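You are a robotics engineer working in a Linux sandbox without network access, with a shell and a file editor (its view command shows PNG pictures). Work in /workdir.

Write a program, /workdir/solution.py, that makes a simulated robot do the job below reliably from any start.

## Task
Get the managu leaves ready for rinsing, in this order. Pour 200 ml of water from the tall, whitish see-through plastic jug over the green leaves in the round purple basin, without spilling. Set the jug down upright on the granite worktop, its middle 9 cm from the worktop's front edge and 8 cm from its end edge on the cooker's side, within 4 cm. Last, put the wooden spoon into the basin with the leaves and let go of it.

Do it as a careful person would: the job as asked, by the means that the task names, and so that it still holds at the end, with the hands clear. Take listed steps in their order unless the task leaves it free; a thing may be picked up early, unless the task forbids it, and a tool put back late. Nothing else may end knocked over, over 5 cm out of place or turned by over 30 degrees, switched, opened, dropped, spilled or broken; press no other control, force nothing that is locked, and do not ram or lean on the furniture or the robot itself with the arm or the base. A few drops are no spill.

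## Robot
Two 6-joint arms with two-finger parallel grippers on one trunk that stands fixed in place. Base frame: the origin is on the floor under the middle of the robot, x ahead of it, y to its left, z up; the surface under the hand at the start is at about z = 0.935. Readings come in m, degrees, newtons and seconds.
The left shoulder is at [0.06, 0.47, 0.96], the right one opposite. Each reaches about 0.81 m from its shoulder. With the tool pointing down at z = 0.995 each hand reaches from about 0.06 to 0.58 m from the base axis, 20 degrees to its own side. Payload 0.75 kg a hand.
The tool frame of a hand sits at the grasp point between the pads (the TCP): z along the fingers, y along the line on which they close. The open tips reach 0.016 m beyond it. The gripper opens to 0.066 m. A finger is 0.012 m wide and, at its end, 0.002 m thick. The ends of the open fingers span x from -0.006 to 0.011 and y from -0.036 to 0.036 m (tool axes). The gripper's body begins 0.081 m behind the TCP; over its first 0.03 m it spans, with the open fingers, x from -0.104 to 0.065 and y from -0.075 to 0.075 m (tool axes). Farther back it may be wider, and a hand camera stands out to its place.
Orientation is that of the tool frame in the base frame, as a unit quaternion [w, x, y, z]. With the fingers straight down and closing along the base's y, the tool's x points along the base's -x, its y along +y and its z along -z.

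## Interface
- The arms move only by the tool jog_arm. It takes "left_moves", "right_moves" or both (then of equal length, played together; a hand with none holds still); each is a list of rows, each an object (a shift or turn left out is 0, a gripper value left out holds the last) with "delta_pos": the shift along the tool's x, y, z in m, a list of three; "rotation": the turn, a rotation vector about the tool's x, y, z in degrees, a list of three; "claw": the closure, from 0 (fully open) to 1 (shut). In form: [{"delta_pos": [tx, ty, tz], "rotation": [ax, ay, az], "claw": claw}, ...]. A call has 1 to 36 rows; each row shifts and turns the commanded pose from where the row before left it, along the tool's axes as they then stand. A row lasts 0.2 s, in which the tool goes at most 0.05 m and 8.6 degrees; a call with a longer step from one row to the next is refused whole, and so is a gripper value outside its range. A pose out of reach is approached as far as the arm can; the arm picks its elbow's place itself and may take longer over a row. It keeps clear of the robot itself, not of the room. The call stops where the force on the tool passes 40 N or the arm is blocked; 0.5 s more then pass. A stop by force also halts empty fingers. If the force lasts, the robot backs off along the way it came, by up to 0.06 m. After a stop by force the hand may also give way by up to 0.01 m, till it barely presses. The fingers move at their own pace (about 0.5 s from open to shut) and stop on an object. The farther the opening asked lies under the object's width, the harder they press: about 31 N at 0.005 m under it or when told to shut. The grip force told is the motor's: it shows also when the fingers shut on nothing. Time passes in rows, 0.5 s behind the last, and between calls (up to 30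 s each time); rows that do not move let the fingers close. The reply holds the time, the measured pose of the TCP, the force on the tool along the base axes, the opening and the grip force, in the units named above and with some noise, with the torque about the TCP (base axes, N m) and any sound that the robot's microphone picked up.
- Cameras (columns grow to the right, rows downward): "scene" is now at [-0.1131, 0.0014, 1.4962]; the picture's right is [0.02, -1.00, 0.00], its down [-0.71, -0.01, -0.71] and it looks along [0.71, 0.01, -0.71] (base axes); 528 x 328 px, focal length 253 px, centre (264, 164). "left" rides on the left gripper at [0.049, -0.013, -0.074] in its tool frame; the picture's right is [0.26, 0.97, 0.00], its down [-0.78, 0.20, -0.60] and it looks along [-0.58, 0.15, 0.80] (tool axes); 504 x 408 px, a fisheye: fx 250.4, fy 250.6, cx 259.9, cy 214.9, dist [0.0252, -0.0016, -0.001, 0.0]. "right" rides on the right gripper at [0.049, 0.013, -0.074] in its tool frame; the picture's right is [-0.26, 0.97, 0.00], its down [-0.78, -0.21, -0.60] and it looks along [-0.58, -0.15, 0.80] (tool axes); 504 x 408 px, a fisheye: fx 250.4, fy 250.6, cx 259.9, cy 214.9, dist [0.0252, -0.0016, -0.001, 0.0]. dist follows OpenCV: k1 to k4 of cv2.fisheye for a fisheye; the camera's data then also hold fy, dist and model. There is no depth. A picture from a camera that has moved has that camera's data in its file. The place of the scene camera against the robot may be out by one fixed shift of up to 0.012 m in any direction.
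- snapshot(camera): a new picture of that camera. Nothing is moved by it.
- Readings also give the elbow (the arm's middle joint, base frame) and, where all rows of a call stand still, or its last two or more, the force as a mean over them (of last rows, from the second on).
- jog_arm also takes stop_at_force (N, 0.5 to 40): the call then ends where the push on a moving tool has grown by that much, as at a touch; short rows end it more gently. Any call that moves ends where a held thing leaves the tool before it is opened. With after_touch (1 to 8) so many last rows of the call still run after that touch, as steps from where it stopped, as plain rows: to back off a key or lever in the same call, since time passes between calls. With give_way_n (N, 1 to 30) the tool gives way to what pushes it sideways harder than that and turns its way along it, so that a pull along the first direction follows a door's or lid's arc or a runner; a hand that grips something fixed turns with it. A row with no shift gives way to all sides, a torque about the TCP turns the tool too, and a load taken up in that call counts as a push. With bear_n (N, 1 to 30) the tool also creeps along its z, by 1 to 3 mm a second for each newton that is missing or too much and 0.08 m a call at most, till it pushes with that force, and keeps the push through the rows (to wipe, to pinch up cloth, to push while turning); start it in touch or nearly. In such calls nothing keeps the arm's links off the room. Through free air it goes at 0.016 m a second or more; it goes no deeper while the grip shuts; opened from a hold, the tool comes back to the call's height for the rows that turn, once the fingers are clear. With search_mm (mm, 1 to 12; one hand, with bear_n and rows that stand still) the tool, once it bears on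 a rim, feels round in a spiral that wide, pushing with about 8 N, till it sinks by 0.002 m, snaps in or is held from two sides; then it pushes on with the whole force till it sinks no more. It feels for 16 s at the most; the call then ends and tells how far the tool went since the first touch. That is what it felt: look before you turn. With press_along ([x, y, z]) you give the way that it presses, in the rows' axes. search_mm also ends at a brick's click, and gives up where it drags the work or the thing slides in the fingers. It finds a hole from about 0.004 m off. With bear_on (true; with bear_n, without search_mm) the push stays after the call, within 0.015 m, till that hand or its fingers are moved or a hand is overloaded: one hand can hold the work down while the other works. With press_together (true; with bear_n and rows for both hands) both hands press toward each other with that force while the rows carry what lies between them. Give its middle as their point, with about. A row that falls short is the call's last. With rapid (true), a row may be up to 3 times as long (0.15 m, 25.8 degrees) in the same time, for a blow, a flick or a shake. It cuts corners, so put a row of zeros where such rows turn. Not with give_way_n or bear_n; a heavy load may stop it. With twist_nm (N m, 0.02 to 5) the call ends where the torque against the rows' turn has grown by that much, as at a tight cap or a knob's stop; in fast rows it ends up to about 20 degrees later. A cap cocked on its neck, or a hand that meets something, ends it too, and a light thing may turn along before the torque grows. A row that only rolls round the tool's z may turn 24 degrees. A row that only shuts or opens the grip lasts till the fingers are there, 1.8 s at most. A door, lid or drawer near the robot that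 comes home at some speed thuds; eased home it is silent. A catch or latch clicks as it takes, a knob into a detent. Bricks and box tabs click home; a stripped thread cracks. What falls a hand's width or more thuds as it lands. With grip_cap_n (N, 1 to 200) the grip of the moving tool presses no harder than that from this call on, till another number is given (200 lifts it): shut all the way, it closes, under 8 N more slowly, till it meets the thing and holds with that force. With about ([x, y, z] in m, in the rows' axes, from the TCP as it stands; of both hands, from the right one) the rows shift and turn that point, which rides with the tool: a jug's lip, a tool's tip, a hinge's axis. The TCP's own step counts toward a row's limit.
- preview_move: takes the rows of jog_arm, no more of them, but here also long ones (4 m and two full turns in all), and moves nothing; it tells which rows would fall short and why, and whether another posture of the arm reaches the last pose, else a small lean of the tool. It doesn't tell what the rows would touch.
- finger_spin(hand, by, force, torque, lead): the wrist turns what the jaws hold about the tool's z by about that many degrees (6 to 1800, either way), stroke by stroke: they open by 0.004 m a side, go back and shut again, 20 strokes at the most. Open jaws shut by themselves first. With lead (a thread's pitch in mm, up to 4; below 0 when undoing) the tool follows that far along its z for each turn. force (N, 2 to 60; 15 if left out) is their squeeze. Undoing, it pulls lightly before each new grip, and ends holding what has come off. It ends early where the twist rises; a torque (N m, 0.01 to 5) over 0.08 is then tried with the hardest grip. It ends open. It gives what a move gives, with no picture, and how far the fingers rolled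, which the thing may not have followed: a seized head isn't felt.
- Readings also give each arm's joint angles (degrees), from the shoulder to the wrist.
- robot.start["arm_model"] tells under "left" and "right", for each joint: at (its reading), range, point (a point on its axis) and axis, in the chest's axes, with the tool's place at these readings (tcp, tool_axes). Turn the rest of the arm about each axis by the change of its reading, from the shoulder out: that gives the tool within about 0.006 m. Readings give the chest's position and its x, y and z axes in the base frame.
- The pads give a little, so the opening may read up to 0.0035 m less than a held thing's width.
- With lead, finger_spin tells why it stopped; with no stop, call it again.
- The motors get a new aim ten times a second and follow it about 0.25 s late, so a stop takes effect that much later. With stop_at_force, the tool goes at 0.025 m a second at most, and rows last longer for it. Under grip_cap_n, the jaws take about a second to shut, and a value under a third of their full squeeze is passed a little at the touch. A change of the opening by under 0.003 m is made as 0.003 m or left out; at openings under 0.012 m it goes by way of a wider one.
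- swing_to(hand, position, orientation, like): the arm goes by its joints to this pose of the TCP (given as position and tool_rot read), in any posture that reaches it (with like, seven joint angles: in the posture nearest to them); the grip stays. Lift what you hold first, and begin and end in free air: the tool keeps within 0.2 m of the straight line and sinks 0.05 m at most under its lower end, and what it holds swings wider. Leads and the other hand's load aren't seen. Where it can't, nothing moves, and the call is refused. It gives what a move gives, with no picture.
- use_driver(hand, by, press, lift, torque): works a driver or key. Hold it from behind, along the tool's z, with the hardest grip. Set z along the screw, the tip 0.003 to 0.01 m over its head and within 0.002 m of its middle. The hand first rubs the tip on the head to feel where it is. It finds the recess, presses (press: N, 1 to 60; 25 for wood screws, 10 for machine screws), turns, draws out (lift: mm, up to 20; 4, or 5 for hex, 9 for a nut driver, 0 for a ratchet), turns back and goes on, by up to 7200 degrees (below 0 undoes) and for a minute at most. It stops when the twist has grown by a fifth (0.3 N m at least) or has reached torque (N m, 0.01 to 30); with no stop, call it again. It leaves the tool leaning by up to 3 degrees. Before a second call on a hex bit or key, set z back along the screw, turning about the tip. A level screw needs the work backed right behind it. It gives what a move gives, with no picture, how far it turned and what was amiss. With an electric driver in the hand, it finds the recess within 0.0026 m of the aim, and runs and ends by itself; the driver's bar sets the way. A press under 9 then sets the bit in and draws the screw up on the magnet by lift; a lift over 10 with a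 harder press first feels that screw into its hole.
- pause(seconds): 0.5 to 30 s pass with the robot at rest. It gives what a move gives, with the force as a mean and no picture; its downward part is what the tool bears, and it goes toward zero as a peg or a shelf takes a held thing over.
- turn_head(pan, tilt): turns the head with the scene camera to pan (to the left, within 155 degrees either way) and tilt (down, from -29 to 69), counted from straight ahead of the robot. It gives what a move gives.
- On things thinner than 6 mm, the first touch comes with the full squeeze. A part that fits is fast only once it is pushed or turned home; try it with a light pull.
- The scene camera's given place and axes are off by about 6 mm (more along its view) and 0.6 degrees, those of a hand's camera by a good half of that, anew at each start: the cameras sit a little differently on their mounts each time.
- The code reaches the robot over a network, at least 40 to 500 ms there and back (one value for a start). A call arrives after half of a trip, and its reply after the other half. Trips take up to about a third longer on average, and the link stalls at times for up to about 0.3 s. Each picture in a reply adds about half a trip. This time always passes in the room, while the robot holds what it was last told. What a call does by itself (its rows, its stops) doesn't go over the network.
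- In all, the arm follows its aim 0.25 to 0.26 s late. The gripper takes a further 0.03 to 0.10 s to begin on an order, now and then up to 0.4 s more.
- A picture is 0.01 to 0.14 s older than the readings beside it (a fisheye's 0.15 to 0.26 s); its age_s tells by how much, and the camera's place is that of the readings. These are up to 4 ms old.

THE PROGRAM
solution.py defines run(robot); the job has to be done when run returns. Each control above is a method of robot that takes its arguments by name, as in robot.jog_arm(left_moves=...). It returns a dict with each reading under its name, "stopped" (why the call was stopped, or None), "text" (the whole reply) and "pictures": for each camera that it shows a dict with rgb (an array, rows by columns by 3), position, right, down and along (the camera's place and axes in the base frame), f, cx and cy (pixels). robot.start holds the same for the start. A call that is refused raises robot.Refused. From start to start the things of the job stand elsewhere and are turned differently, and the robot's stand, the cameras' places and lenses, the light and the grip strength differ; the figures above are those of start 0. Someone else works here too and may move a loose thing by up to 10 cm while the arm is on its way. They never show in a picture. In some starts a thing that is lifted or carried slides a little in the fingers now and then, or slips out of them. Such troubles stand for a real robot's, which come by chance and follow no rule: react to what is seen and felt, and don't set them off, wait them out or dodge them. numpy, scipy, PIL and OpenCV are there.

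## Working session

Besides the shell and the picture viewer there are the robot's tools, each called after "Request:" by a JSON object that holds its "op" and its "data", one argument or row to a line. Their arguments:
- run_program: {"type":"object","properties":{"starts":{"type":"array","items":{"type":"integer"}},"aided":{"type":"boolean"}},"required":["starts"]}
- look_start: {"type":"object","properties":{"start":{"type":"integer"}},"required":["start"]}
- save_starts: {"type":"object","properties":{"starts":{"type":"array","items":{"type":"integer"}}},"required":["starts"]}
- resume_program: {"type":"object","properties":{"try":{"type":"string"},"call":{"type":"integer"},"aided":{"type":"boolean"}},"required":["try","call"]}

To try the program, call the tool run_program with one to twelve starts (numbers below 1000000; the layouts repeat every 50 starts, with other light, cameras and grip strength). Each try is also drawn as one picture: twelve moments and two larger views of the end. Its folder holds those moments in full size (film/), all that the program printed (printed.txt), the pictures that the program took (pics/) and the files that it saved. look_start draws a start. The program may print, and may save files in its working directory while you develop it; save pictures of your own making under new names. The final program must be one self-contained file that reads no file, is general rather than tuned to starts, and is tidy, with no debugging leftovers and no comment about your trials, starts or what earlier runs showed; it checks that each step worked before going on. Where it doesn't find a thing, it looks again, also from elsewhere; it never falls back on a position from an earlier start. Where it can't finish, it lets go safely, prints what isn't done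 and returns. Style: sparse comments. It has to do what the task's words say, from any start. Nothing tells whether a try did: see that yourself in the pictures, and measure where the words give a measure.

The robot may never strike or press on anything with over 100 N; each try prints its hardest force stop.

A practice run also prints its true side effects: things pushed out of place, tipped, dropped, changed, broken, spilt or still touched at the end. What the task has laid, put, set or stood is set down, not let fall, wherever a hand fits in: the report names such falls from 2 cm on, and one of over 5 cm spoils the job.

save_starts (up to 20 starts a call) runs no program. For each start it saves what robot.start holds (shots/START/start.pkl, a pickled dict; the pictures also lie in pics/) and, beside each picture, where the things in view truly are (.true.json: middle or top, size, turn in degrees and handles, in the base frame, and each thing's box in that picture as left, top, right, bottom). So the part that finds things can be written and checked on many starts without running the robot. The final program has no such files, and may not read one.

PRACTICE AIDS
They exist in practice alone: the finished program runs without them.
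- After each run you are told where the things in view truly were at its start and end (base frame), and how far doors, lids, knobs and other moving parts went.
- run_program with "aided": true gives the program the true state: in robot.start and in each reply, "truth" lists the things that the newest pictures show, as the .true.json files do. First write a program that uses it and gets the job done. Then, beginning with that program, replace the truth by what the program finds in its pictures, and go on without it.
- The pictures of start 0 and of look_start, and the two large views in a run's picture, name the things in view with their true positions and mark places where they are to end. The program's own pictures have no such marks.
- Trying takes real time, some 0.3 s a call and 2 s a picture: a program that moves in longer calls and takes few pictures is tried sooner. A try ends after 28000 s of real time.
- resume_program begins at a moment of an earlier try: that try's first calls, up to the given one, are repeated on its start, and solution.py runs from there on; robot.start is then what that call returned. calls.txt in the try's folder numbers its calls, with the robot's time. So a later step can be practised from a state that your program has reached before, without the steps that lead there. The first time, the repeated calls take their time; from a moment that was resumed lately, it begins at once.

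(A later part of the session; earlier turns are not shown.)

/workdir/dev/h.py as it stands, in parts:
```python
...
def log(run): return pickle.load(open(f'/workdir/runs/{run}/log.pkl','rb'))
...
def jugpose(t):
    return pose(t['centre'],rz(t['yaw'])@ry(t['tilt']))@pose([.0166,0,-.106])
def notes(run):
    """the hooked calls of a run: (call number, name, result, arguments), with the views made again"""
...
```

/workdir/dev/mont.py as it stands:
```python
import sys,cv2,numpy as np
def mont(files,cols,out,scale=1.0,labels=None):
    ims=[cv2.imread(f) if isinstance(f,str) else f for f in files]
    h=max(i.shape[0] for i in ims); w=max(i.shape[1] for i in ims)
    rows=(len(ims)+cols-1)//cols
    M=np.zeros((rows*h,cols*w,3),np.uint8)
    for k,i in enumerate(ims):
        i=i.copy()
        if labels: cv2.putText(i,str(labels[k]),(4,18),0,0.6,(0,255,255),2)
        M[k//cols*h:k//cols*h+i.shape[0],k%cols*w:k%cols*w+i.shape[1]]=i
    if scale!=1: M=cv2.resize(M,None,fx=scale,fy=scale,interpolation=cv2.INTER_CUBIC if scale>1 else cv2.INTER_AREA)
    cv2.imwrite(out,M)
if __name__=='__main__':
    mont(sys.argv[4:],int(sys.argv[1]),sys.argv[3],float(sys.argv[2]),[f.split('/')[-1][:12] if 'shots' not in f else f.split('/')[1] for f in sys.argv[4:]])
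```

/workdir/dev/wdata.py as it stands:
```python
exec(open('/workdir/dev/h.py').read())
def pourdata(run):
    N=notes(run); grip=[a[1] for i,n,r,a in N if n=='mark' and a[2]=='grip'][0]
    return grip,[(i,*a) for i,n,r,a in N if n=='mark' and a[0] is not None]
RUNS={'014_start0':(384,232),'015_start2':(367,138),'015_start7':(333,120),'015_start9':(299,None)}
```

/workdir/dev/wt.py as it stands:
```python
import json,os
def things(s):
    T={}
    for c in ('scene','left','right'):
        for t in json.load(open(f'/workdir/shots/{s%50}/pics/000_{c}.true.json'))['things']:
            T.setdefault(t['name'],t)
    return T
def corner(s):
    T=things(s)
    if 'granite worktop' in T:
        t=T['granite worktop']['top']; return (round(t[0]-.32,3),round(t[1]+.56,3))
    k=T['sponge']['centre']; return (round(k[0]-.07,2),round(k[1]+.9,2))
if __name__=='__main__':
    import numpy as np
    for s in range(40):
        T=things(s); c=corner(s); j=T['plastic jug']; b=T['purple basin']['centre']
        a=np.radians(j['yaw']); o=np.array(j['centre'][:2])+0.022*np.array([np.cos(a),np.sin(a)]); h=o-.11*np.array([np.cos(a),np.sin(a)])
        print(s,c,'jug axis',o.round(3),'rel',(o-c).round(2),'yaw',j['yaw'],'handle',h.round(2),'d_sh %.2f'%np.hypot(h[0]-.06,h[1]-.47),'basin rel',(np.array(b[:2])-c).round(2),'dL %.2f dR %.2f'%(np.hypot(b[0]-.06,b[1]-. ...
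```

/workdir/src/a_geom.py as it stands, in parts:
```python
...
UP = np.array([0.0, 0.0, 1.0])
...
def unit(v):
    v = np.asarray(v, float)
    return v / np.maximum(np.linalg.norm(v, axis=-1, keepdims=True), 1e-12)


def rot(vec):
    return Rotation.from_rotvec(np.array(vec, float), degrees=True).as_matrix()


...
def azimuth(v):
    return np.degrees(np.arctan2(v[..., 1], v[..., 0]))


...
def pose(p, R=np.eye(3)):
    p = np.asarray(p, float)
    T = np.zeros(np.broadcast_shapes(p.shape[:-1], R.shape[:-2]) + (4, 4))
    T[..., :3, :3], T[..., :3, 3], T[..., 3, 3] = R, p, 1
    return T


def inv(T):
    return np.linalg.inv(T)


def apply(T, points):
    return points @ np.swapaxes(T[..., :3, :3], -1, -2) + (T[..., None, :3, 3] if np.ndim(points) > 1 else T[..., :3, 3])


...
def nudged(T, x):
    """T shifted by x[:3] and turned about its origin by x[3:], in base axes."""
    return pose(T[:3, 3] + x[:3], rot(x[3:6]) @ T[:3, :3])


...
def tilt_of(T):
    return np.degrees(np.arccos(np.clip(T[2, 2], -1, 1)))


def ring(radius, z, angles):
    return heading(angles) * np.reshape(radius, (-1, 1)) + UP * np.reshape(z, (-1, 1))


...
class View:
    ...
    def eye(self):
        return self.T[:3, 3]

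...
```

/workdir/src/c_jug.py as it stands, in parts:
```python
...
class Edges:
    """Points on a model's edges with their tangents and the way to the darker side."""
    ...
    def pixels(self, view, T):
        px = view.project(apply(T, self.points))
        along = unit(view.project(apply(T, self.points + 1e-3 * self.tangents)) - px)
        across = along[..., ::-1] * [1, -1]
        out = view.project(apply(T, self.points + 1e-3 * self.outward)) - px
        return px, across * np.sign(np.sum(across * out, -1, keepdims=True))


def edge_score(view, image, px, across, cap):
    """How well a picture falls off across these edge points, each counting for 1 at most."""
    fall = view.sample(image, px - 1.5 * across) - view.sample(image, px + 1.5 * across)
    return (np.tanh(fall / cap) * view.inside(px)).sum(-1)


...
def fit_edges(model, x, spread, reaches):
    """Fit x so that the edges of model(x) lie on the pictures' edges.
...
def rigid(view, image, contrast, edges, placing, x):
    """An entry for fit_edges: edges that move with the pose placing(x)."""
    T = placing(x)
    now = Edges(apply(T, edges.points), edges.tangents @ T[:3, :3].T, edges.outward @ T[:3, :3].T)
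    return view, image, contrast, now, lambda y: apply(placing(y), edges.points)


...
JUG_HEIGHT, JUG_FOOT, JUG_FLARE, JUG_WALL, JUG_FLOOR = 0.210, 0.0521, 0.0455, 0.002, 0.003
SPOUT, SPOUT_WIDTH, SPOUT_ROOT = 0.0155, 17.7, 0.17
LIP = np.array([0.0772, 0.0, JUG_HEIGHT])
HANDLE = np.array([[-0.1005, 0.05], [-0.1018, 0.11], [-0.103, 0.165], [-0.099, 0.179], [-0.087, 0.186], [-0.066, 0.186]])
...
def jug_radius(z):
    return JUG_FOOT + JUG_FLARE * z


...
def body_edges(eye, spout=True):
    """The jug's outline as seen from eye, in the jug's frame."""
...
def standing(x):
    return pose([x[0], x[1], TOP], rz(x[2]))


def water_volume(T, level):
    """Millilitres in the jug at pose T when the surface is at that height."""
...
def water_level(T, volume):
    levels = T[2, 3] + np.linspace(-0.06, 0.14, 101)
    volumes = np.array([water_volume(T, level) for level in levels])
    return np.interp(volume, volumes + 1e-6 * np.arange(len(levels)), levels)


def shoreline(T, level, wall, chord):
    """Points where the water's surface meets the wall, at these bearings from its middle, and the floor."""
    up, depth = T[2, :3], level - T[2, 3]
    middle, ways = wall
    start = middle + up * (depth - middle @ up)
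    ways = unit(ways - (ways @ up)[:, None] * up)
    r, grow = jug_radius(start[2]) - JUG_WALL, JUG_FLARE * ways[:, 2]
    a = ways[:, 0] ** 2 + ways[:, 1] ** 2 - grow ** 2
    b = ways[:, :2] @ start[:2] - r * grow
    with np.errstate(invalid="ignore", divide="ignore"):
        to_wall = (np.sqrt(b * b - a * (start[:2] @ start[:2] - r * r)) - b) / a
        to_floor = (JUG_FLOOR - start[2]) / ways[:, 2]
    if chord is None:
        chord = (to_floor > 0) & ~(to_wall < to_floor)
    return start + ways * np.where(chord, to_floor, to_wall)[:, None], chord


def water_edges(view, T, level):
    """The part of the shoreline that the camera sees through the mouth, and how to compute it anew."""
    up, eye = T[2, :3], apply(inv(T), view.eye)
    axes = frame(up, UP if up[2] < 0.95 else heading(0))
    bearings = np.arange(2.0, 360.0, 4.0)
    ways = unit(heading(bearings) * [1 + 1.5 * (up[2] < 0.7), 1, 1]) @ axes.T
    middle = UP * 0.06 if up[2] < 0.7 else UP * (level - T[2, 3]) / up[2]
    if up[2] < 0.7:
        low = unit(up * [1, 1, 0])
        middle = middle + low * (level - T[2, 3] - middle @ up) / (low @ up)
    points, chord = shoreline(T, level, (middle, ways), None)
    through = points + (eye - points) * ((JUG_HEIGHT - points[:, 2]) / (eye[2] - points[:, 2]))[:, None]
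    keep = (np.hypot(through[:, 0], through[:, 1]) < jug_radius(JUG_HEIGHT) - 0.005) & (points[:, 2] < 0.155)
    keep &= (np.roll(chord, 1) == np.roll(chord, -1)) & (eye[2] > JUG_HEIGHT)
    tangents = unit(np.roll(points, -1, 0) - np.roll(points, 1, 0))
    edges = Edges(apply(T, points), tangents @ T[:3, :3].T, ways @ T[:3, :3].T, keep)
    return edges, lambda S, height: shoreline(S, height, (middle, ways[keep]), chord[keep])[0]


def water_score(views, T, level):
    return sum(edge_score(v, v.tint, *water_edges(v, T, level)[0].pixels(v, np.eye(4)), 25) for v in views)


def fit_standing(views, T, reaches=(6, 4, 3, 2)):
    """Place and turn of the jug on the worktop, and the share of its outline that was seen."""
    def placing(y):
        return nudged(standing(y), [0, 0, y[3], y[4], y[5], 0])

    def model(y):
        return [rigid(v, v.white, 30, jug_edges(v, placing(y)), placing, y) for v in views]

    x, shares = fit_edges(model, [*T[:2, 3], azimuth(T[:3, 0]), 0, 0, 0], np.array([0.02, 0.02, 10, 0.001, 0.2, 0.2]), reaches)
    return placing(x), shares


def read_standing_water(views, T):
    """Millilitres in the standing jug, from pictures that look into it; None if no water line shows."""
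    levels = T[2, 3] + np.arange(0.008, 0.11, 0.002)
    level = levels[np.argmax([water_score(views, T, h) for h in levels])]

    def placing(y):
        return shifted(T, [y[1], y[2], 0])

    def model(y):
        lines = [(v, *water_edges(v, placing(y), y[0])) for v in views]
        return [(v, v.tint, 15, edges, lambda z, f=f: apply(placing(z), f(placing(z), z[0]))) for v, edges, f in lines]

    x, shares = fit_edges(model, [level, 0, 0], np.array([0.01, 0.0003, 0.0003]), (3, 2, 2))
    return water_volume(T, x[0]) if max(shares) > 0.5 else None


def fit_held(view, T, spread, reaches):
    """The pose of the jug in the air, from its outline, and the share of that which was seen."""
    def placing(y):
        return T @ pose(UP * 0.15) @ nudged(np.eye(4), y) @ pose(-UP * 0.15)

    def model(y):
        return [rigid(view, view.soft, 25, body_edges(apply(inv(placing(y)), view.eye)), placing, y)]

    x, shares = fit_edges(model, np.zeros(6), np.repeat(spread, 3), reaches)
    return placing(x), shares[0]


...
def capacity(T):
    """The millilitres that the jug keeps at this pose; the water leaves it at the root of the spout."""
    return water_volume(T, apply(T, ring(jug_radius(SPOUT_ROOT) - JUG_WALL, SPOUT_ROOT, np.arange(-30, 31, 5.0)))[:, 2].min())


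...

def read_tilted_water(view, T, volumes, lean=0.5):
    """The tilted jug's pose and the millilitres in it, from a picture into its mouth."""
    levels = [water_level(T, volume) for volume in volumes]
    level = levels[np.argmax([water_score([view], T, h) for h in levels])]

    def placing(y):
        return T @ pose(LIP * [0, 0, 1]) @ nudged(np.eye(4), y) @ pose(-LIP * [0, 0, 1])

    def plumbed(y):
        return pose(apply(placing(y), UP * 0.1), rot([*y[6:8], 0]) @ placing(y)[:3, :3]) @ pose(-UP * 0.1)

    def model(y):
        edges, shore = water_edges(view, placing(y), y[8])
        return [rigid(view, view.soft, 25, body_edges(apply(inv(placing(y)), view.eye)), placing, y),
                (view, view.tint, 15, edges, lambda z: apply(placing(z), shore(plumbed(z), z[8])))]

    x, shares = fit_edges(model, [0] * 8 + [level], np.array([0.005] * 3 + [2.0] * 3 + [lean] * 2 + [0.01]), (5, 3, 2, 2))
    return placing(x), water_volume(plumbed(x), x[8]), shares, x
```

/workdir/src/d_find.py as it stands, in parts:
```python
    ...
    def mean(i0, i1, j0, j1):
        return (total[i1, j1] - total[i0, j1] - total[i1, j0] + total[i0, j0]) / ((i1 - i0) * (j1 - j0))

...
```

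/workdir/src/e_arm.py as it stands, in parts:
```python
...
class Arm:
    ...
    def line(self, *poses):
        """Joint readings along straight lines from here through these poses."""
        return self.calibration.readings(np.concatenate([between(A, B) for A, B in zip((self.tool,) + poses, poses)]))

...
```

View /tmp/a.png

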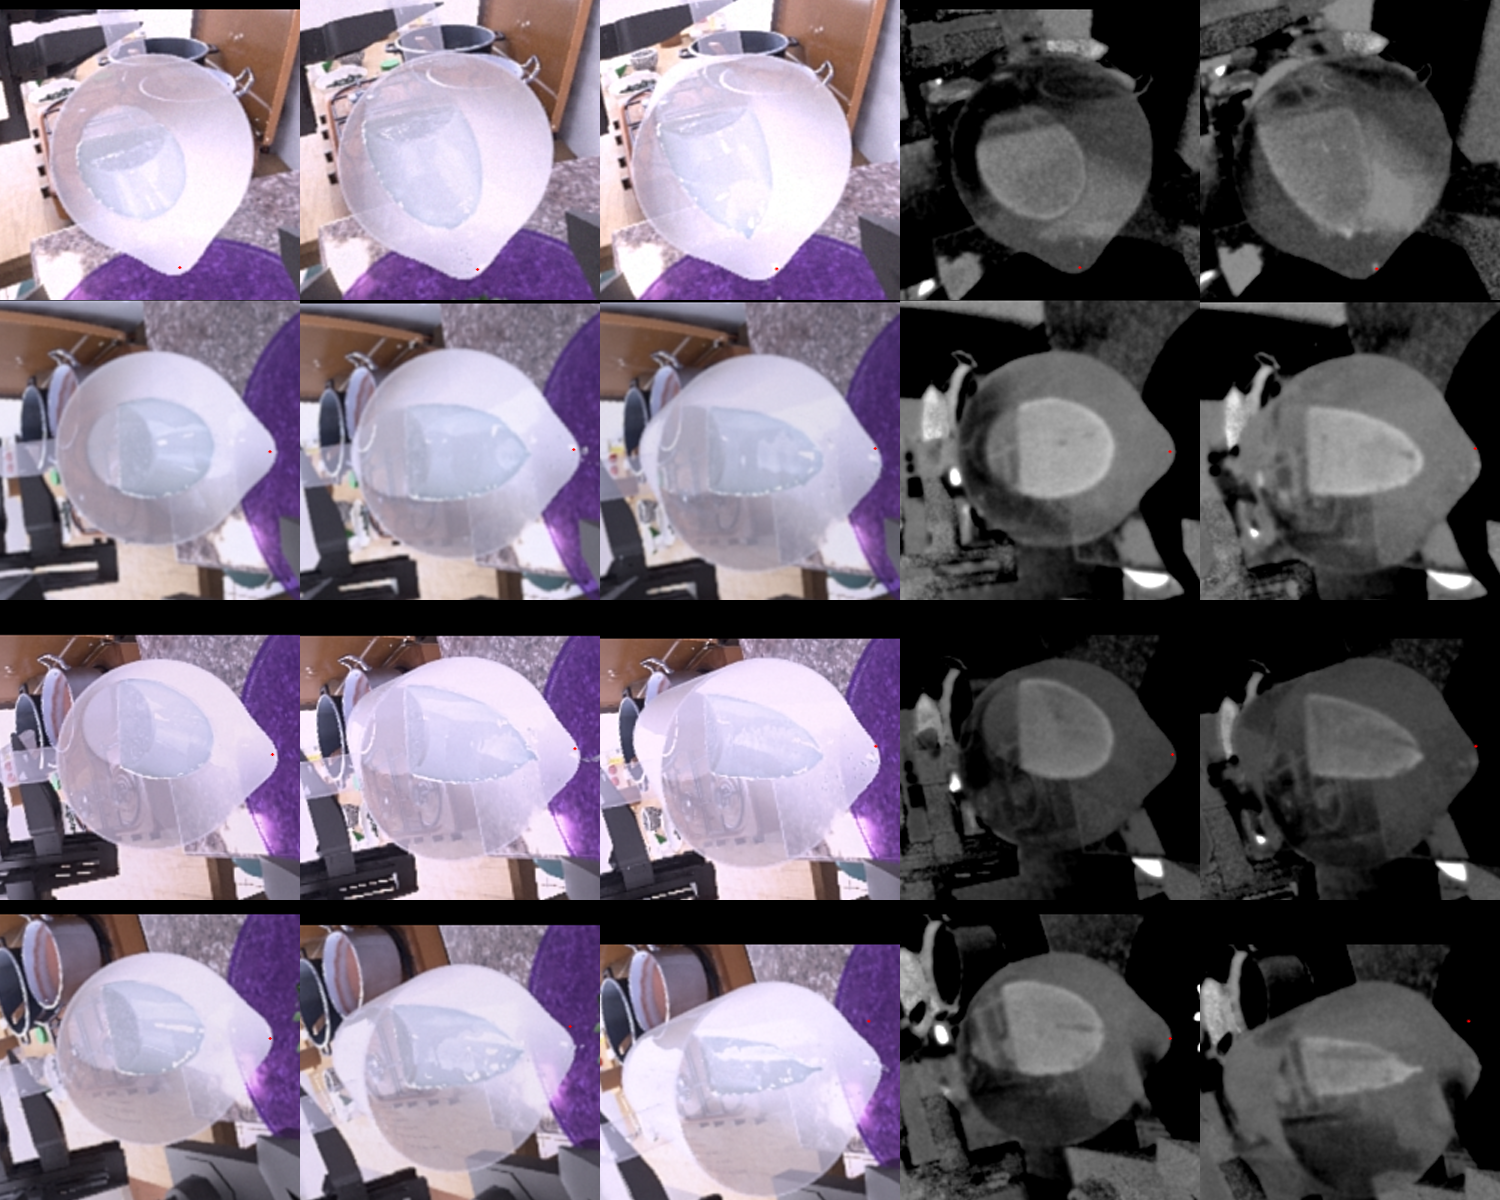

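```bash
cd /workdir; cat > dev/t.py <<'E'
exec(open('/workdir/dev/wdata.py').read())
DATA={run:pourdata(run) for run in RUNS}
ST={run:[(a[0],r[0]) for i,n,r,a in notes(run) if n=='find_jug' and r[0] is not None] for run in RUNS}
def track(run,verbose=False):
    grip,D=DATA[run]; V=None; out=[]
    for i,v,tool,tag in D:
        if tag=='flowing': continue
        t=v.truth['plastic jug']; T=tool@inv(grip)
        J,sh=fit_held(v,T,(0.004,1.5),(8,5,3,2,2))
        if t['tilt']>56:
            J,V,shares,x=read_tilted_water(v,J,np.arange(150,450,10) if V is None else V+np.arange(-60,21,10),LEAN)
            out.append((tag,tilt_of(J),V,capacity(J),*x[6:8],tilt_of(J)-t['tilt'],*shares))
        if verbose: print(i,tag,t['tilt'],'fit %.1f pred %.1f'%(tilt_of(J),tilt_of(T)),round(sh,2),((apply(J,UP*.106+[-.0166,0,0])-t['centre'])*1000).round(),np.round(out[-1][2:],2) if t['tilt']>56 else '')
        grip=inv(J)@tool
    return out
LEAN=.5
if __name__=='__main__':
  for JUG_FLOOR,JUG_WALL in [(0.003,.002),(0.006,.002),(0.009,.002),(0.003,.001),(0.006,.001),(0.003,0.0)]:
    print('floor',JUG_FLOOR,'wall',JUG_WALL)
    for run in RUNS:
        o=track(run); b=[x[2] for x in o[:4]]; af=[x[2] for x in o if x[0]=='after']; st=[read_standing_water(*s) for s in ST[run]]
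        print('  ',run,np.round(b),np.round(af),'stand',[None if s is None else round(s) for s in st],'lean,dtilt',np.mean([x[4:7] for x in o],0).round(2))
E
python3 dev/t.py
```

```text
floor 0.003 wall 0.002
   014_start0 [315. 315. 324. 328.] [189. 182. 180. 215.] stand [384, 234, 232] lean,dtilt [-0.61  0.33  0.09]
   015_start2 [361. 308. 309. 307.] [106. 106. 106.  nan] stand [371, 366, 138] lean,dtilt [nan nan nan]
   015_start7 [333. 278. 281. 279.] [82. 87. 83. nan] stand [None, 333, 121, 121, 121] lean,dtilt [nan nan nan]
   015_start9 [291. 244. 249. 244.] [nan nan nan nan] stand [None, 299] lean,dtilt [nan nan nan]
floor 0.006 wall 0.002
   014_start0 [228. 305. 312. 316.] [187. 174. 174. 209.] stand [361, 210, 208] lean,dtilt [-0.86  0.28  0.21]
   015_start2 [352. 297. 298. 297.] [103. 101. 102. 132.] stand [347, 342, 114] lean,dtilt [-1.08  0.18  0.49]
   015_start7 [324. 268. 270. 268.] [79. 84. 80. nan] stand [None, 309, 97, 97, 97] lean,dtilt [nan nan nan]
   015_start9 [283. 234. 241. 238.] [22. nan nan nan] stand [None, 275] lean,dtilt [nan nan nan]
floor 0.009 wall 0.002
   014_start0 [227. 281. 300. 304.] [185. 167. 168. 202.] stand [337, 186, 184] lean,dtilt [-1.05  0.27  0.53]
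   015_start2 [341. 287. 286. 286.] [100.  97.  98. 128.] stand [323, 318, 90] lean,dtilt [-1.24  0.23  0.89]
   015_start7 [316. 258. 259. 258.] [75. nan nan nan] stand [None, 285, 73, 73, 73] lean,dtilt [nan nan nan]
   015_start9 [275. 225. 200. 219.] [ 7. nan nan nan] stand [None, 251] lean,dtilt [nan nan nan]
floor 0.003 wall 0.001
   014_start0 [240. 308. 316. 319.] [191. 177. 177. 211.] stand [377, 213, 212] lean,dtilt [-0.81  0.33  0.47]
   015_start2 [355. 300. 300. 300.] [104. 103. 104.  nan] stand [366, 352, 128] lean,dtilt [nan nan nan]
   015_start7 [333. 271. 272. 269.] [80. nan nan nan] stand [None, 331, 96, 96, 95] lean,dtilt [nan nan nan]
   015_start9 [286. 236. 240. 242.] [24. nan nan nan] stand [None, 285] lean,dtilt [nan nan nan]
floor 0.006 wall 0.001
   014_start0 [201. 268. 303. 306.] [188. 169. 170. 205.] stand [352, 188, 187] lean,dtilt [-0.98  0.27  0.65]
   015_start2 [343. 290. 288. 288.] [101.  98. 100.  nan] stand [342, 327, 104] lean,dtilt [nan nan nan]
   015_start7 [324. 261. 261. 259.] [76. nan nan nan] stand [None, 306, 71, 71, 70] lean,dtilt [nan nan nan]
   015_start9 [278. 226. 205. 222.] [27. nan nan nan] stand [None, 260] lean,dtilt [nan nan nan]
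floor 0.003 wall 0.0
   014_start0 [204. 273. 306. 308.] [191. 172. 173. 207.] stand [373, 193, 192] lean,dtilt [-0.92  0.33  0.91]
   015_start2 [346. 292. 289. 290.] [103.  99. 101.  nan] stand [361, 338, 117] lean,dtilt [nan nan nan]
   015_start7 [333. 263. 262. 259.] [78. nan nan nan] stand [None, 328, 69, 69, 69] lean,dtilt [nan nan nan]
   015_start9 [281. 228. 208. 223.] [28. nan nan nan] stand [None, 270] lean,dtilt [nan nan nan]
```

```bash
cd /workdir; python3 - <<'E'
f='src/c_jug.py'
s=open(f).read()
# the standing reading stays as a practice-only yardstick
a=s.index("def shoreline(T"); b=s.index("def fit_standing"); c=s.index("def read_standing_water"); d=s.index("def fit_held")
old=s[a:b]+s[c:d]
old=old.replace("def shoreline","def old_shoreline").replace(" shoreline("," old_shoreline(").replace("water_edges","old_water_edges").replace("water_score","old_water_score").replace("def old_old_","def old_")
open('dev/standing.py','w').write(old)
e=s.index("def read_tilted_water")
s=s[:a]+s[b:c]+s[d:e]+'''def shoreline(T, level):
    """Where the water's surface meets the floor and the wall of the tilted jug, in its frame: left, right, chord."""
    up, depth = T[2, :3], level - T[2, 3]
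    slope = np.hypot(*up[:2])
    tip = (depth + (JUG_FOOT - SHORE_INSET) * slope) / max(up[2] - JUG_FLARE * slope, 1e-3)
    z = SHORE_FLOOR + (np.clip(tip, 0.02, 0.15) - SHORE_FLOOR) * np.sin(np.linspace(0, 1.5, 28))
    r = jug_radius(z) - SHORE_INSET
    half = np.degrees(np.arccos(np.clip((up[2] * z - depth) / (r * slope), -0.995, 0.9995)))
    left, right = (ring(r, z, azimuth(-up) + side * half) for side in (1, -1))
    return left, right, np.linspace(left[0], right[0], 16)


def shore_points(T, level):
    return np.concatenate([line[2:-1] for line in shoreline(T, level)])


def water_edges(T, level):
    tangents = unit(np.concatenate([np.gradient(line, axis=0)[2:-1] for line in shoreline(T, level)])) @ T[:3, :3].T
    points = apply(T, shore_points(T, level))
    across = np.cross(tangents, UP)
    return Edges(points, tangents, across * np.sign(np.sum(across * (points - points.mean(0)), 1, keepdims=True)))


def read_water(view, T, volumes):
    """The tilted jug's pose and the millilitres in it, from a picture into its mouth, and how much of both showed."""
    levels = [water_level(T, volume) - SHORE_DROP for volume in volumes]
    level = max(levels, key=lambda h: edge_score(view, view.tint, *water_edges(T, h).pixels(view, np.eye(4)), 25))

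    def placing(y):
        return T @ pose(LIP * [0, 0, 1]) @ nudged(np.eye(4), y) @ pose(-LIP * [0, 0, 1])

    def plumbed(y):
        return pose(apply(placing(y), UP * 0.1), rot([*y[6:8], 0]) @ placing(y)[:3, :3]) @ pose(-UP * 0.1)

    def model(y):
        return [rigid(view, view.soft, 25, body_edges(apply(inv(placing(y)), view.eye)), placing, y),
                (view, view.tint, 15, water_edges(placing(y), y[8]), lambda z: apply(placing(z), shore_points(plumbed(z), z[8])))]

    x, shares = fit_edges(model, [0] * 8 + [level], np.array([0.005] * 3 + [2.0] * 3 + [LEAN] * 2 + [0.01]), (5, 3, 2, 2))
    return placing(x), water_volume(plumbed(x), x[8] + SHORE_DROP), shares, x
'''
s=s.replace("LIP = np.array(","SHORE_INSET, SHORE_FLOOR, SHORE_DROP, LEAN = 0.002, 0.003, 0.0, 0.5\nLIP = np.array(")
open(f,'w').write(s)
E
echo "exec(open('/workdir/dev/standing.py').read())" >> dev/h.py
cat > dev/wtrack.py <<'E'
exec(open('/workdir/dev/wdata.py').read())
DATA={run:pourdata(run) for run in RUNS}
def track(run,verbose=False):
    grip,D=DATA[run]; V=None; out=[]
    for i,v,tool,tag in D:
        if tag=='flowing': continue
        t=v.truth['plastic jug']; T=tool@inv(grip)
        if tag=='after' and t['tilt']<62: break
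        J,sh=fit_held(v,T,(0.004,1.5),(8,5,3,2,2))
        if t['tilt']>61:
            J,V,shares,x=read_water(v,J,np.arange(150,450,10) if V is None else np.maximum(V+np.arange(-60,21,10),10))
            out.append((tag,tilt_of(J),V,capacity(J),*x[6:8],tilt_of(J)-t['tilt'],*shares))
        if verbose: print(i,tag,t['tilt'],'fit %.1f pred %.1f'%(tilt_of(J),tilt_of(T)),round(sh,2),((apply(J,UP*.106+[-.0166,0,0])-t['centre'])*1000).round(),np.round(out[-1][2:],2) if t['tilt']>61 else '')
        grip=inv(J)@tool
    return out
def summary():
    for run in RUNS:
        o=track(run); b=[x[2] for x in o[:3]]; af=[x[2] for x in o if x[0]=='after']
        print('  ',run,np.round(b),np.round(af),'stand',RUNS[run],'lean,dtilt,shares',np.mean([x[4:] for x in o],0).round(2))
E
cat > dev/t.py <<'E'
exec(open('/workdir/dev/wtrack.py').read())
for SHORE_INSET,SHORE_FLOOR,SHORE_DROP in [(.002,.003,0),(.002,.003,.0045),(.004,.003,.003),(.006,.003,0.001),(.002,0,.0045),(.004,0.006,.003)]:
    print(SHORE_INSET,SHORE_FLOOR,SHORE_DROP); summary()
E
python3 dev/t.py
```

```text
0.002 0.003 0
   014_start0 [316. 324. 328.] [189. 182. 181.] stand (384, 232) lean,dtilt,shares [-0.68  0.42  0.02  0.9   0.95]
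   015_start2 [308. 310. 307.] [105. 106. 107.] stand (367, 138) lean,dtilt,shares [-0.89  0.1   0.02  0.83  1.  ]
   015_start7 [278. 283. 277.] [81. 87. 84.] stand (333, 120) lean,dtilt,shares [-1.02 -0.11  0.44  0.82  1.  ]
   015_start9 [243. 249. 243.] [18. 17. 32.] stand (299, None) lean,dtilt,shares [-0.85 -0.3   0.34  0.85  0.93]
0.002 0.003 0.0045
   014_start0 [377. 388. 394.] [250. 234. 229.] stand (384, 232) lean,dtilt,shares [-0.68  0.42  0.02  0.9   0.95]
   015_start2 [370. 375. 373.] [154. 148. 144.] stand (367, 138) lean,dtilt,shares [-0.89  0.1   0.03  0.83  1.  ]
   015_start7 [338. 347. 344.] [129. 124. 118.] stand (333, 120) lean,dtilt,shares [-1.02 -0.11  0.44  0.82  1.  ]
   015_start9 [301. 312. 306.] [44. 37. 53.] stand (299, None) lean,dtilt,shares [-0.85 -0.3   0.34  0.85  0.93]
0.004 0.003 0.003
   014_start0 [404. 416. 424.] [259. 254. 246.] stand (384, 232) lean,dtilt,shares [-0.17  0.29 -1.01  0.88  0.88]
   015_start2 [400. 409. 404.] [167. 164. 156.] stand (367, 138) lean,dtilt,shares [-0.53  0.04 -1.15  0.82  0.94]
   015_start7 [364. 377. 375.] [140. 137. 129.] stand (333, 120) lean,dtilt,shares [-0.56 -0.01 -0.38  0.82  0.95]
   015_start9 [328. 344. 338.] [53. 42. 57.] stand (299, None) lean,dtilt,shares [-0.35 -0.18 -0.22  0.85  0.91]
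0.006 0.003 0.001
   014_start0 [424. 435. 446.] [272. 281. 258.] stand (384, 232) lean,dtilt,shares [-0.1   0.2  -1.39  0.87  0.72]
   015_start2 [424. 436. 433.] [177. 174. 162.] stand (367, 138) lean,dtilt,shares [-0.12 -0.02 -2.43  0.82  0.86]
   015_start7 [383. 399. 396.] [146. 145. 135.] stand (333, 120) lean,dtilt,shares [-0.26  0.15 -1.05  0.82  0.81]
   015_start9 [349. 371. 361.] [57. 45. 60.] stand (299, None) lean,dtilt,shares [ 0.05  0.   -0.84  0.82  0.8 ]
0.002 0 0.0045
   014_start0 [371. 385. 391.] [244. 231. 223.] stand (384, 232) lean,dtilt,shares [-0.43  0.44 -0.28  0.9   0.95]
   015_start2 [366. 373. 371.] [152. 146. 139.] stand (367, 138) lean,dtilt,shares [-0.69  0.05 -0.34  0.82  0.99]
   015_start7 [333. 344. 342.] [127. 122. 115.] stand (333, 120) lean,dtilt,shares [-0.8  -0.21  0.18  0.82  0.99]
   015_start9 [298. 310. 302.] [44. 36. 51.] stand (299, None) lean,dtilt,shares [-0.63 -0.45  0.14  0.85  0.93]
0.004 0.006 0.003
   014_start0 [411. 421. 430.] [266. 257. 252.] stand (384, 232) lean,dtilt,shares [-0.46  0.31 -0.7   0.89  0.91]
   015_start2 [405. 412. 407.] [170. 166. 161.] stand (367, 138) lean,dtilt,shares [-0.76  0.1  -0.79  0.82  0.96]
   015_start7 [369. 381. 379.] [143. 140. 132.] stand (333, 120) lean,dtilt,shares [-0.82  0.11 -0.12  0.82  0.98]
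   015_start9 [332. 345. 340.] [53. 43. 59.] stand (299, None) lean,dtilt,shares [-0.62 -0.06 -0.03  0.85  0.91]
```

```bash
cd /workdir; cat > dev/t.py <<'E'
exec(open('/workdir/dev/wtrack.py').read())
SHORE_DROP=.004
for LEAN in (0.2,.5,2):
  print('LEAN',LEAN)
  for run in RUNS:
    o=track(run); print(' '.join('%s%.1f:%.0f'%(x[0][0] if x[0]!='pouring' else '',x[1],x[2]) for x in o), np.mean([x[4:] for x in o],0).round(2))
E
python3 dev/t.py
```

```text
LEAN 0.2
b63.3:368 b65.7:374 66.4:380 67.2:379 68.9:386 69.0:386 70.6:383 72.2:351 72.8:319 74.9:269 76.1:239 a74.7:240 a69.3:223 a65.4:222 [-0.29  0.1   0.25  0.9   0.94]
b65.8:357 b68.1:361 69.1:357 69.2:374 71.1:371 72.1:354 73.4:318 73.8:295 74.6:271 76.1:235 77.8:189 79.7:153 a77.3:146 a73.4:141 a67.7:139 [-0.43  0.05  0.21  0.82  0.99]
b66.4:327 b69.7:332 70.8:330 71.9:336 73.4:325 74.5:299 75.5:261 76.9:226 78.4:189 79.3:158 81.0:126 a79.7:121 a73.3:119 a70.4:113 [-0.46  0.03  0.52  0.81  0.99]
b67.9:288 b70.7:298 72.0:298 73.2:305 74.5:297 76.2:262 77.6:220 78.4:190 79.7:159 80.9:130 82.6:103 83.8:71 85.1:52 a80.8:40 a77.1:34 a71.0:49 [-0.44 -0.05  0.35  0.84  0.93]
LEAN 0.5
b62.8:370 b65.3:380 66.2:386 66.8:386 68.6:394 68.7:392 70.4:388 72.2:352 72.8:322 74.8:272 76.1:239 a74.7:243 a69.0:228 a65.0:223 [-0.68  0.42  0.02  0.9   0.95]
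b65.2:363 b67.6:368 68.6:366 68.7:384 70.4:383 71.6:365 73.2:324 73.8:300 74.6:277 76.7:235 78.1:193 79.9:155 a77.4:148 a73.2:143 a67.5:140 [-0.89  0.1   0.03  0.83  1.  ]
b66.0:331 b69.3:340 70.5:336 71.6:342 73.2:331 74.5:299 75.6:264 76.9:226 78.9:189 79.5:159 81.3:127 a79.8:123 a72.8:120 a70.0:114 [-1.02 -0.11  0.44  0.82  1.  ]
b67.6:294 b70.6:304 72.0:299 73.2:308 74.4:296 75.9:267 77.4:225 78.5:193 79.8:161 81.0:131 82.8:104 84.0:72 85.2:53 a80.8:40 a77.2:34 a71.0:50 [-0.85 -0.3   0.34  0.85  0.93]
LEAN 2
b62.1:371 b64.9:384 65.9:389 66.7:387 68.5:398 68.6:394 70.2:390 72.2:352 72.8:322 74.8:274 76.1:239 a74.7:243 a68.8:230 a64.3:224 [-0.92  0.95 -0.17  0.9   0.96]
b64.5:369 b67.5:371 68.5:369 68.5:387 70.1:388 71.3:370 73.0:327 73.8:302 74.6:278 76.8:236 78.2:193 79.9:156 a77.5:149 a73.1:145 a66.8:138 [-1.13  0.15 -0.13  0.83  0.99]
b65.6:332 b69.2:342 70.4:338 71.5:343 73.1:331 74.5:298 75.7:264 77.0:226 79.0:189 79.7:159 81.4:127 a79.9:124 a72.4:120 a69.7:115 [-1.33 -0.32  0.37  0.83  0.99]
b67.3:299 b70.6:306 72.0:297 73.1:308 74.4:297 75.9:268 77.3:226 78.6:193 79.8:161 81.1:131 82.8:104 84.0:72 85.3:53 a80.8:39 a77.2:34 a70.9:51 [-1.07 -0.59  0.31  0.86  0.94]
```

```bash
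cd /workdir; cat > dev/t.py <<'E'
exec(open('/workdir/dev/h.py').read())
for run,a in (('015_start2',184),('015_start7',175)):
    L=log(run)
    for i,(n,kw,d) in enumerate(L):
        if i>=a and n=='jog_arm':
            t={x['name']:x for x in d['truth']}['wooden spoon']; print(i,np.round(d['right_position'],3),d['right_opening'],np.round(d['right_ft_force']),t['centre'],t['yaw'],t['tilt'],t['foot_top_z'])
for run in ('014_start0','015_start2','015_start7','015_start9'):
    L=log(run); N=notes(run); marks=[(i,a) for i,n,r,a in N if n=='mark' and a[0] is not None]
    for i,a in (marks[0],marks[-1]):
        t=a[0].truth['plastic jug']; G=inv(jugpose(t))@a[1]; print(run,i,t['tilt'],G[:3,3].round(3),'z',G[:3,2].round(2),'x',G[:3,0].round(2))
E
python3 dev/t.py; python3 dev/mont.py 3 0.9 /tmp/a.png $(ls runs/015_start2/film/* | tail -3) $(ls runs/015_start7/film/* | tail -3); ls runs/015_start2/film
```

```text
185 [ 0.571 -0.248  0.977] 0.0319 [7. 3. 7.] [0.45, -0.25, 0.943] 180.0 0 [0.935, 0.951]
186 [ 0.569 -0.249  0.972] 0.0319 [3. 2. 5.] [0.45, -0.25, 0.943] 180.0 0 [0.935, 0.951]
187 [ 0.571 -0.252  0.951] 0.0319 [ 3.  2. 11.] [0.45, -0.25, 0.943] 180.0 0 [0.935, 0.951]
188 [ 0.572 -0.253  0.951] 0.0114 [-6. -2.  7.] [0.45, -0.252, 0.943] 179.0 1 [0.934, 0.952]
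189 [ 0.573 -0.251  0.974] 0.0114 [-26. -13.  -9.] [0.451, -0.249, 0.964] 179.0 2 [0.953, 0.975]
190 [ 0.448 -0.146  1.192] 0.0114 [10.  6.  2.] [0.43, -0.046, 1.262] 100.0 39 [1.161, 1.363]
191 [ 0.249 -0.057  1.12 ] 0.0114 [2. 2. 5.] [0.355, -0.054, 1.07] 1.0 27 [0.998, 1.141]
192 [ 0.248 -0.054  1.096] 0.0114 [8. 9. 9.] [0.355, -0.052, 1.044] 0.0 28 [0.971, 1.117]
193 [ 0.248 -0.054  1.096] 0.0114 [5. 6. 2.] [0.354, -0.052, 1.044] 0.0 28 [0.97, 1.117]
194 [ 0.248 -0.054  1.097] 0.0114 [12. 16.  6.] [0.354, -0.052, 1.044] 0.0 28 [0.97, 1.118]
195 [ 0.248 -0.056  1.083] 0.0114 [15. 18.  9.] [0.356, -0.052, 1.033] 1.0 27 [0.962, 1.104]
196 [ 0.249 -0.056  1.081] 0.0262 [14. 18.  8.] [0.358, -0.05, 1.031] 0.0 24 [0.963, 1.099]
197 [ 0.27  -0.075  1.133] 0.0262 [-16. -17. -13.] [0.36, -0.049, 1.03] 0.0 24 [0.962, 1.098]
198 [ 0.307 -0.469  1.155] 0.0262 [13.  0. 11.] [0.361, -0.049, 1.029] 0.0 24 [0.961, 1.098]
176 [ 0.617 -0.302  0.962] 0.0319 [36. 11.  5.] [0.5, -0.3, 0.943] 180.0 0 [0.935, 0.951]
177 [ 0.617 -0.302  0.973] 0.0319 [28.  9.  5.] [0.5, -0.3, 0.943] 180.0 0 [0.935, 0.951]
178 [ 0.62  -0.301  0.957] 0.0319 [24.  8.  6.] [0.5, -0.3, 0.943] 180.0 0 [0.935, 0.951]
179 [ 0.62  -0.301  0.957] 0.0109 [28.  9.  7.] [0.5, -0.3, 0.943] 180.0 0 [0.935, 0.951]
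180 [ 0.618 -0.301  0.995] 0.0111 [-32. -10. -10.] [0.498, -0.3, 0.977] 180.0 2 [0.965, 0.99]
181 [ 0.474 -0.278  1.125] 0.0111 [3. 1. 5.] [0.467, -0.171, 1.069] 96.0 29 [0.999, 1.139]
182 [ 0.475 -0.279  1.104] 0.0111 [4. 3. 7.] [0.467, -0.172, 1.046] 97.0 29 [0.974, 1.118]
183 [ 0.476 -0.278  1.081] 0.0109 [9. 8. 9.] [0.462, -0.166, 1.045] 99.0 25 [0.998, 1.092]
184 [ 0.476 -0.278  1.08 ] 0.026 [0. 0. 1.] [0.466, -0.149, 1.026] 97.0 26 [0.956, 1.095]
185 [ 0.454 -0.258  1.122] 0.026 [-15. -15. -11.] [0.465, -0.148, 1.025] 97.0 27 [0.955, 1.095]
186 [ 0.308 -0.469  1.154] 0.026 [13.  1.  9.] [0.465, -0.147, 1.025] 97.0 27 [0.954, 1.095]
014_start0 44 1 [-0.104  0.004  0.162] z [-0.01  0.99 -0.15] x [ 0.05 -0.15 -0.99]
014_start0 104 3 [-0.104  0.006  0.161] z [ 0.07  1.   -0.04] x [ 0.05 -0.05 -1.  ]
015_start2 86 1 [-0.103  0.007  0.16 ] z [-0.02  0.99 -0.13] x [ 0.07 -0.13 -0.99]
015_start2 150 2 [-0.103  0.01   0.158] z [-0.03  0.99 -0.13] x [ 0.05 -0.13 -0.99]
015_start7 75 3 [-0.103  0.003  0.16 ] z [0.   1.   0.04] x [ 0.05  0.04 -1.  ]
015_start7 135 1 [-0.103  0.004  0.161] z [-0.01  1.    0.01] x [ 0.04  0.01 -1.  ]
015_start9 71 1 [-0.103  0.007  0.162] z [-0.    0.99 -0.13] x [ 0.04 -0.13 -0.99]
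015_start9 139 14 [-0.113 -0.002  0.135] z [0.01 0.99 0.17] x [ 0.29  0.16 -0.94]
00_0s.png
01_20s.png
02_44s.png
03_73s.png
04_98s.png
05_125s.png
06_150s.png
07_192s.png
08_242s.png
09_307s.png
10_369s.png
11_461s.png
```

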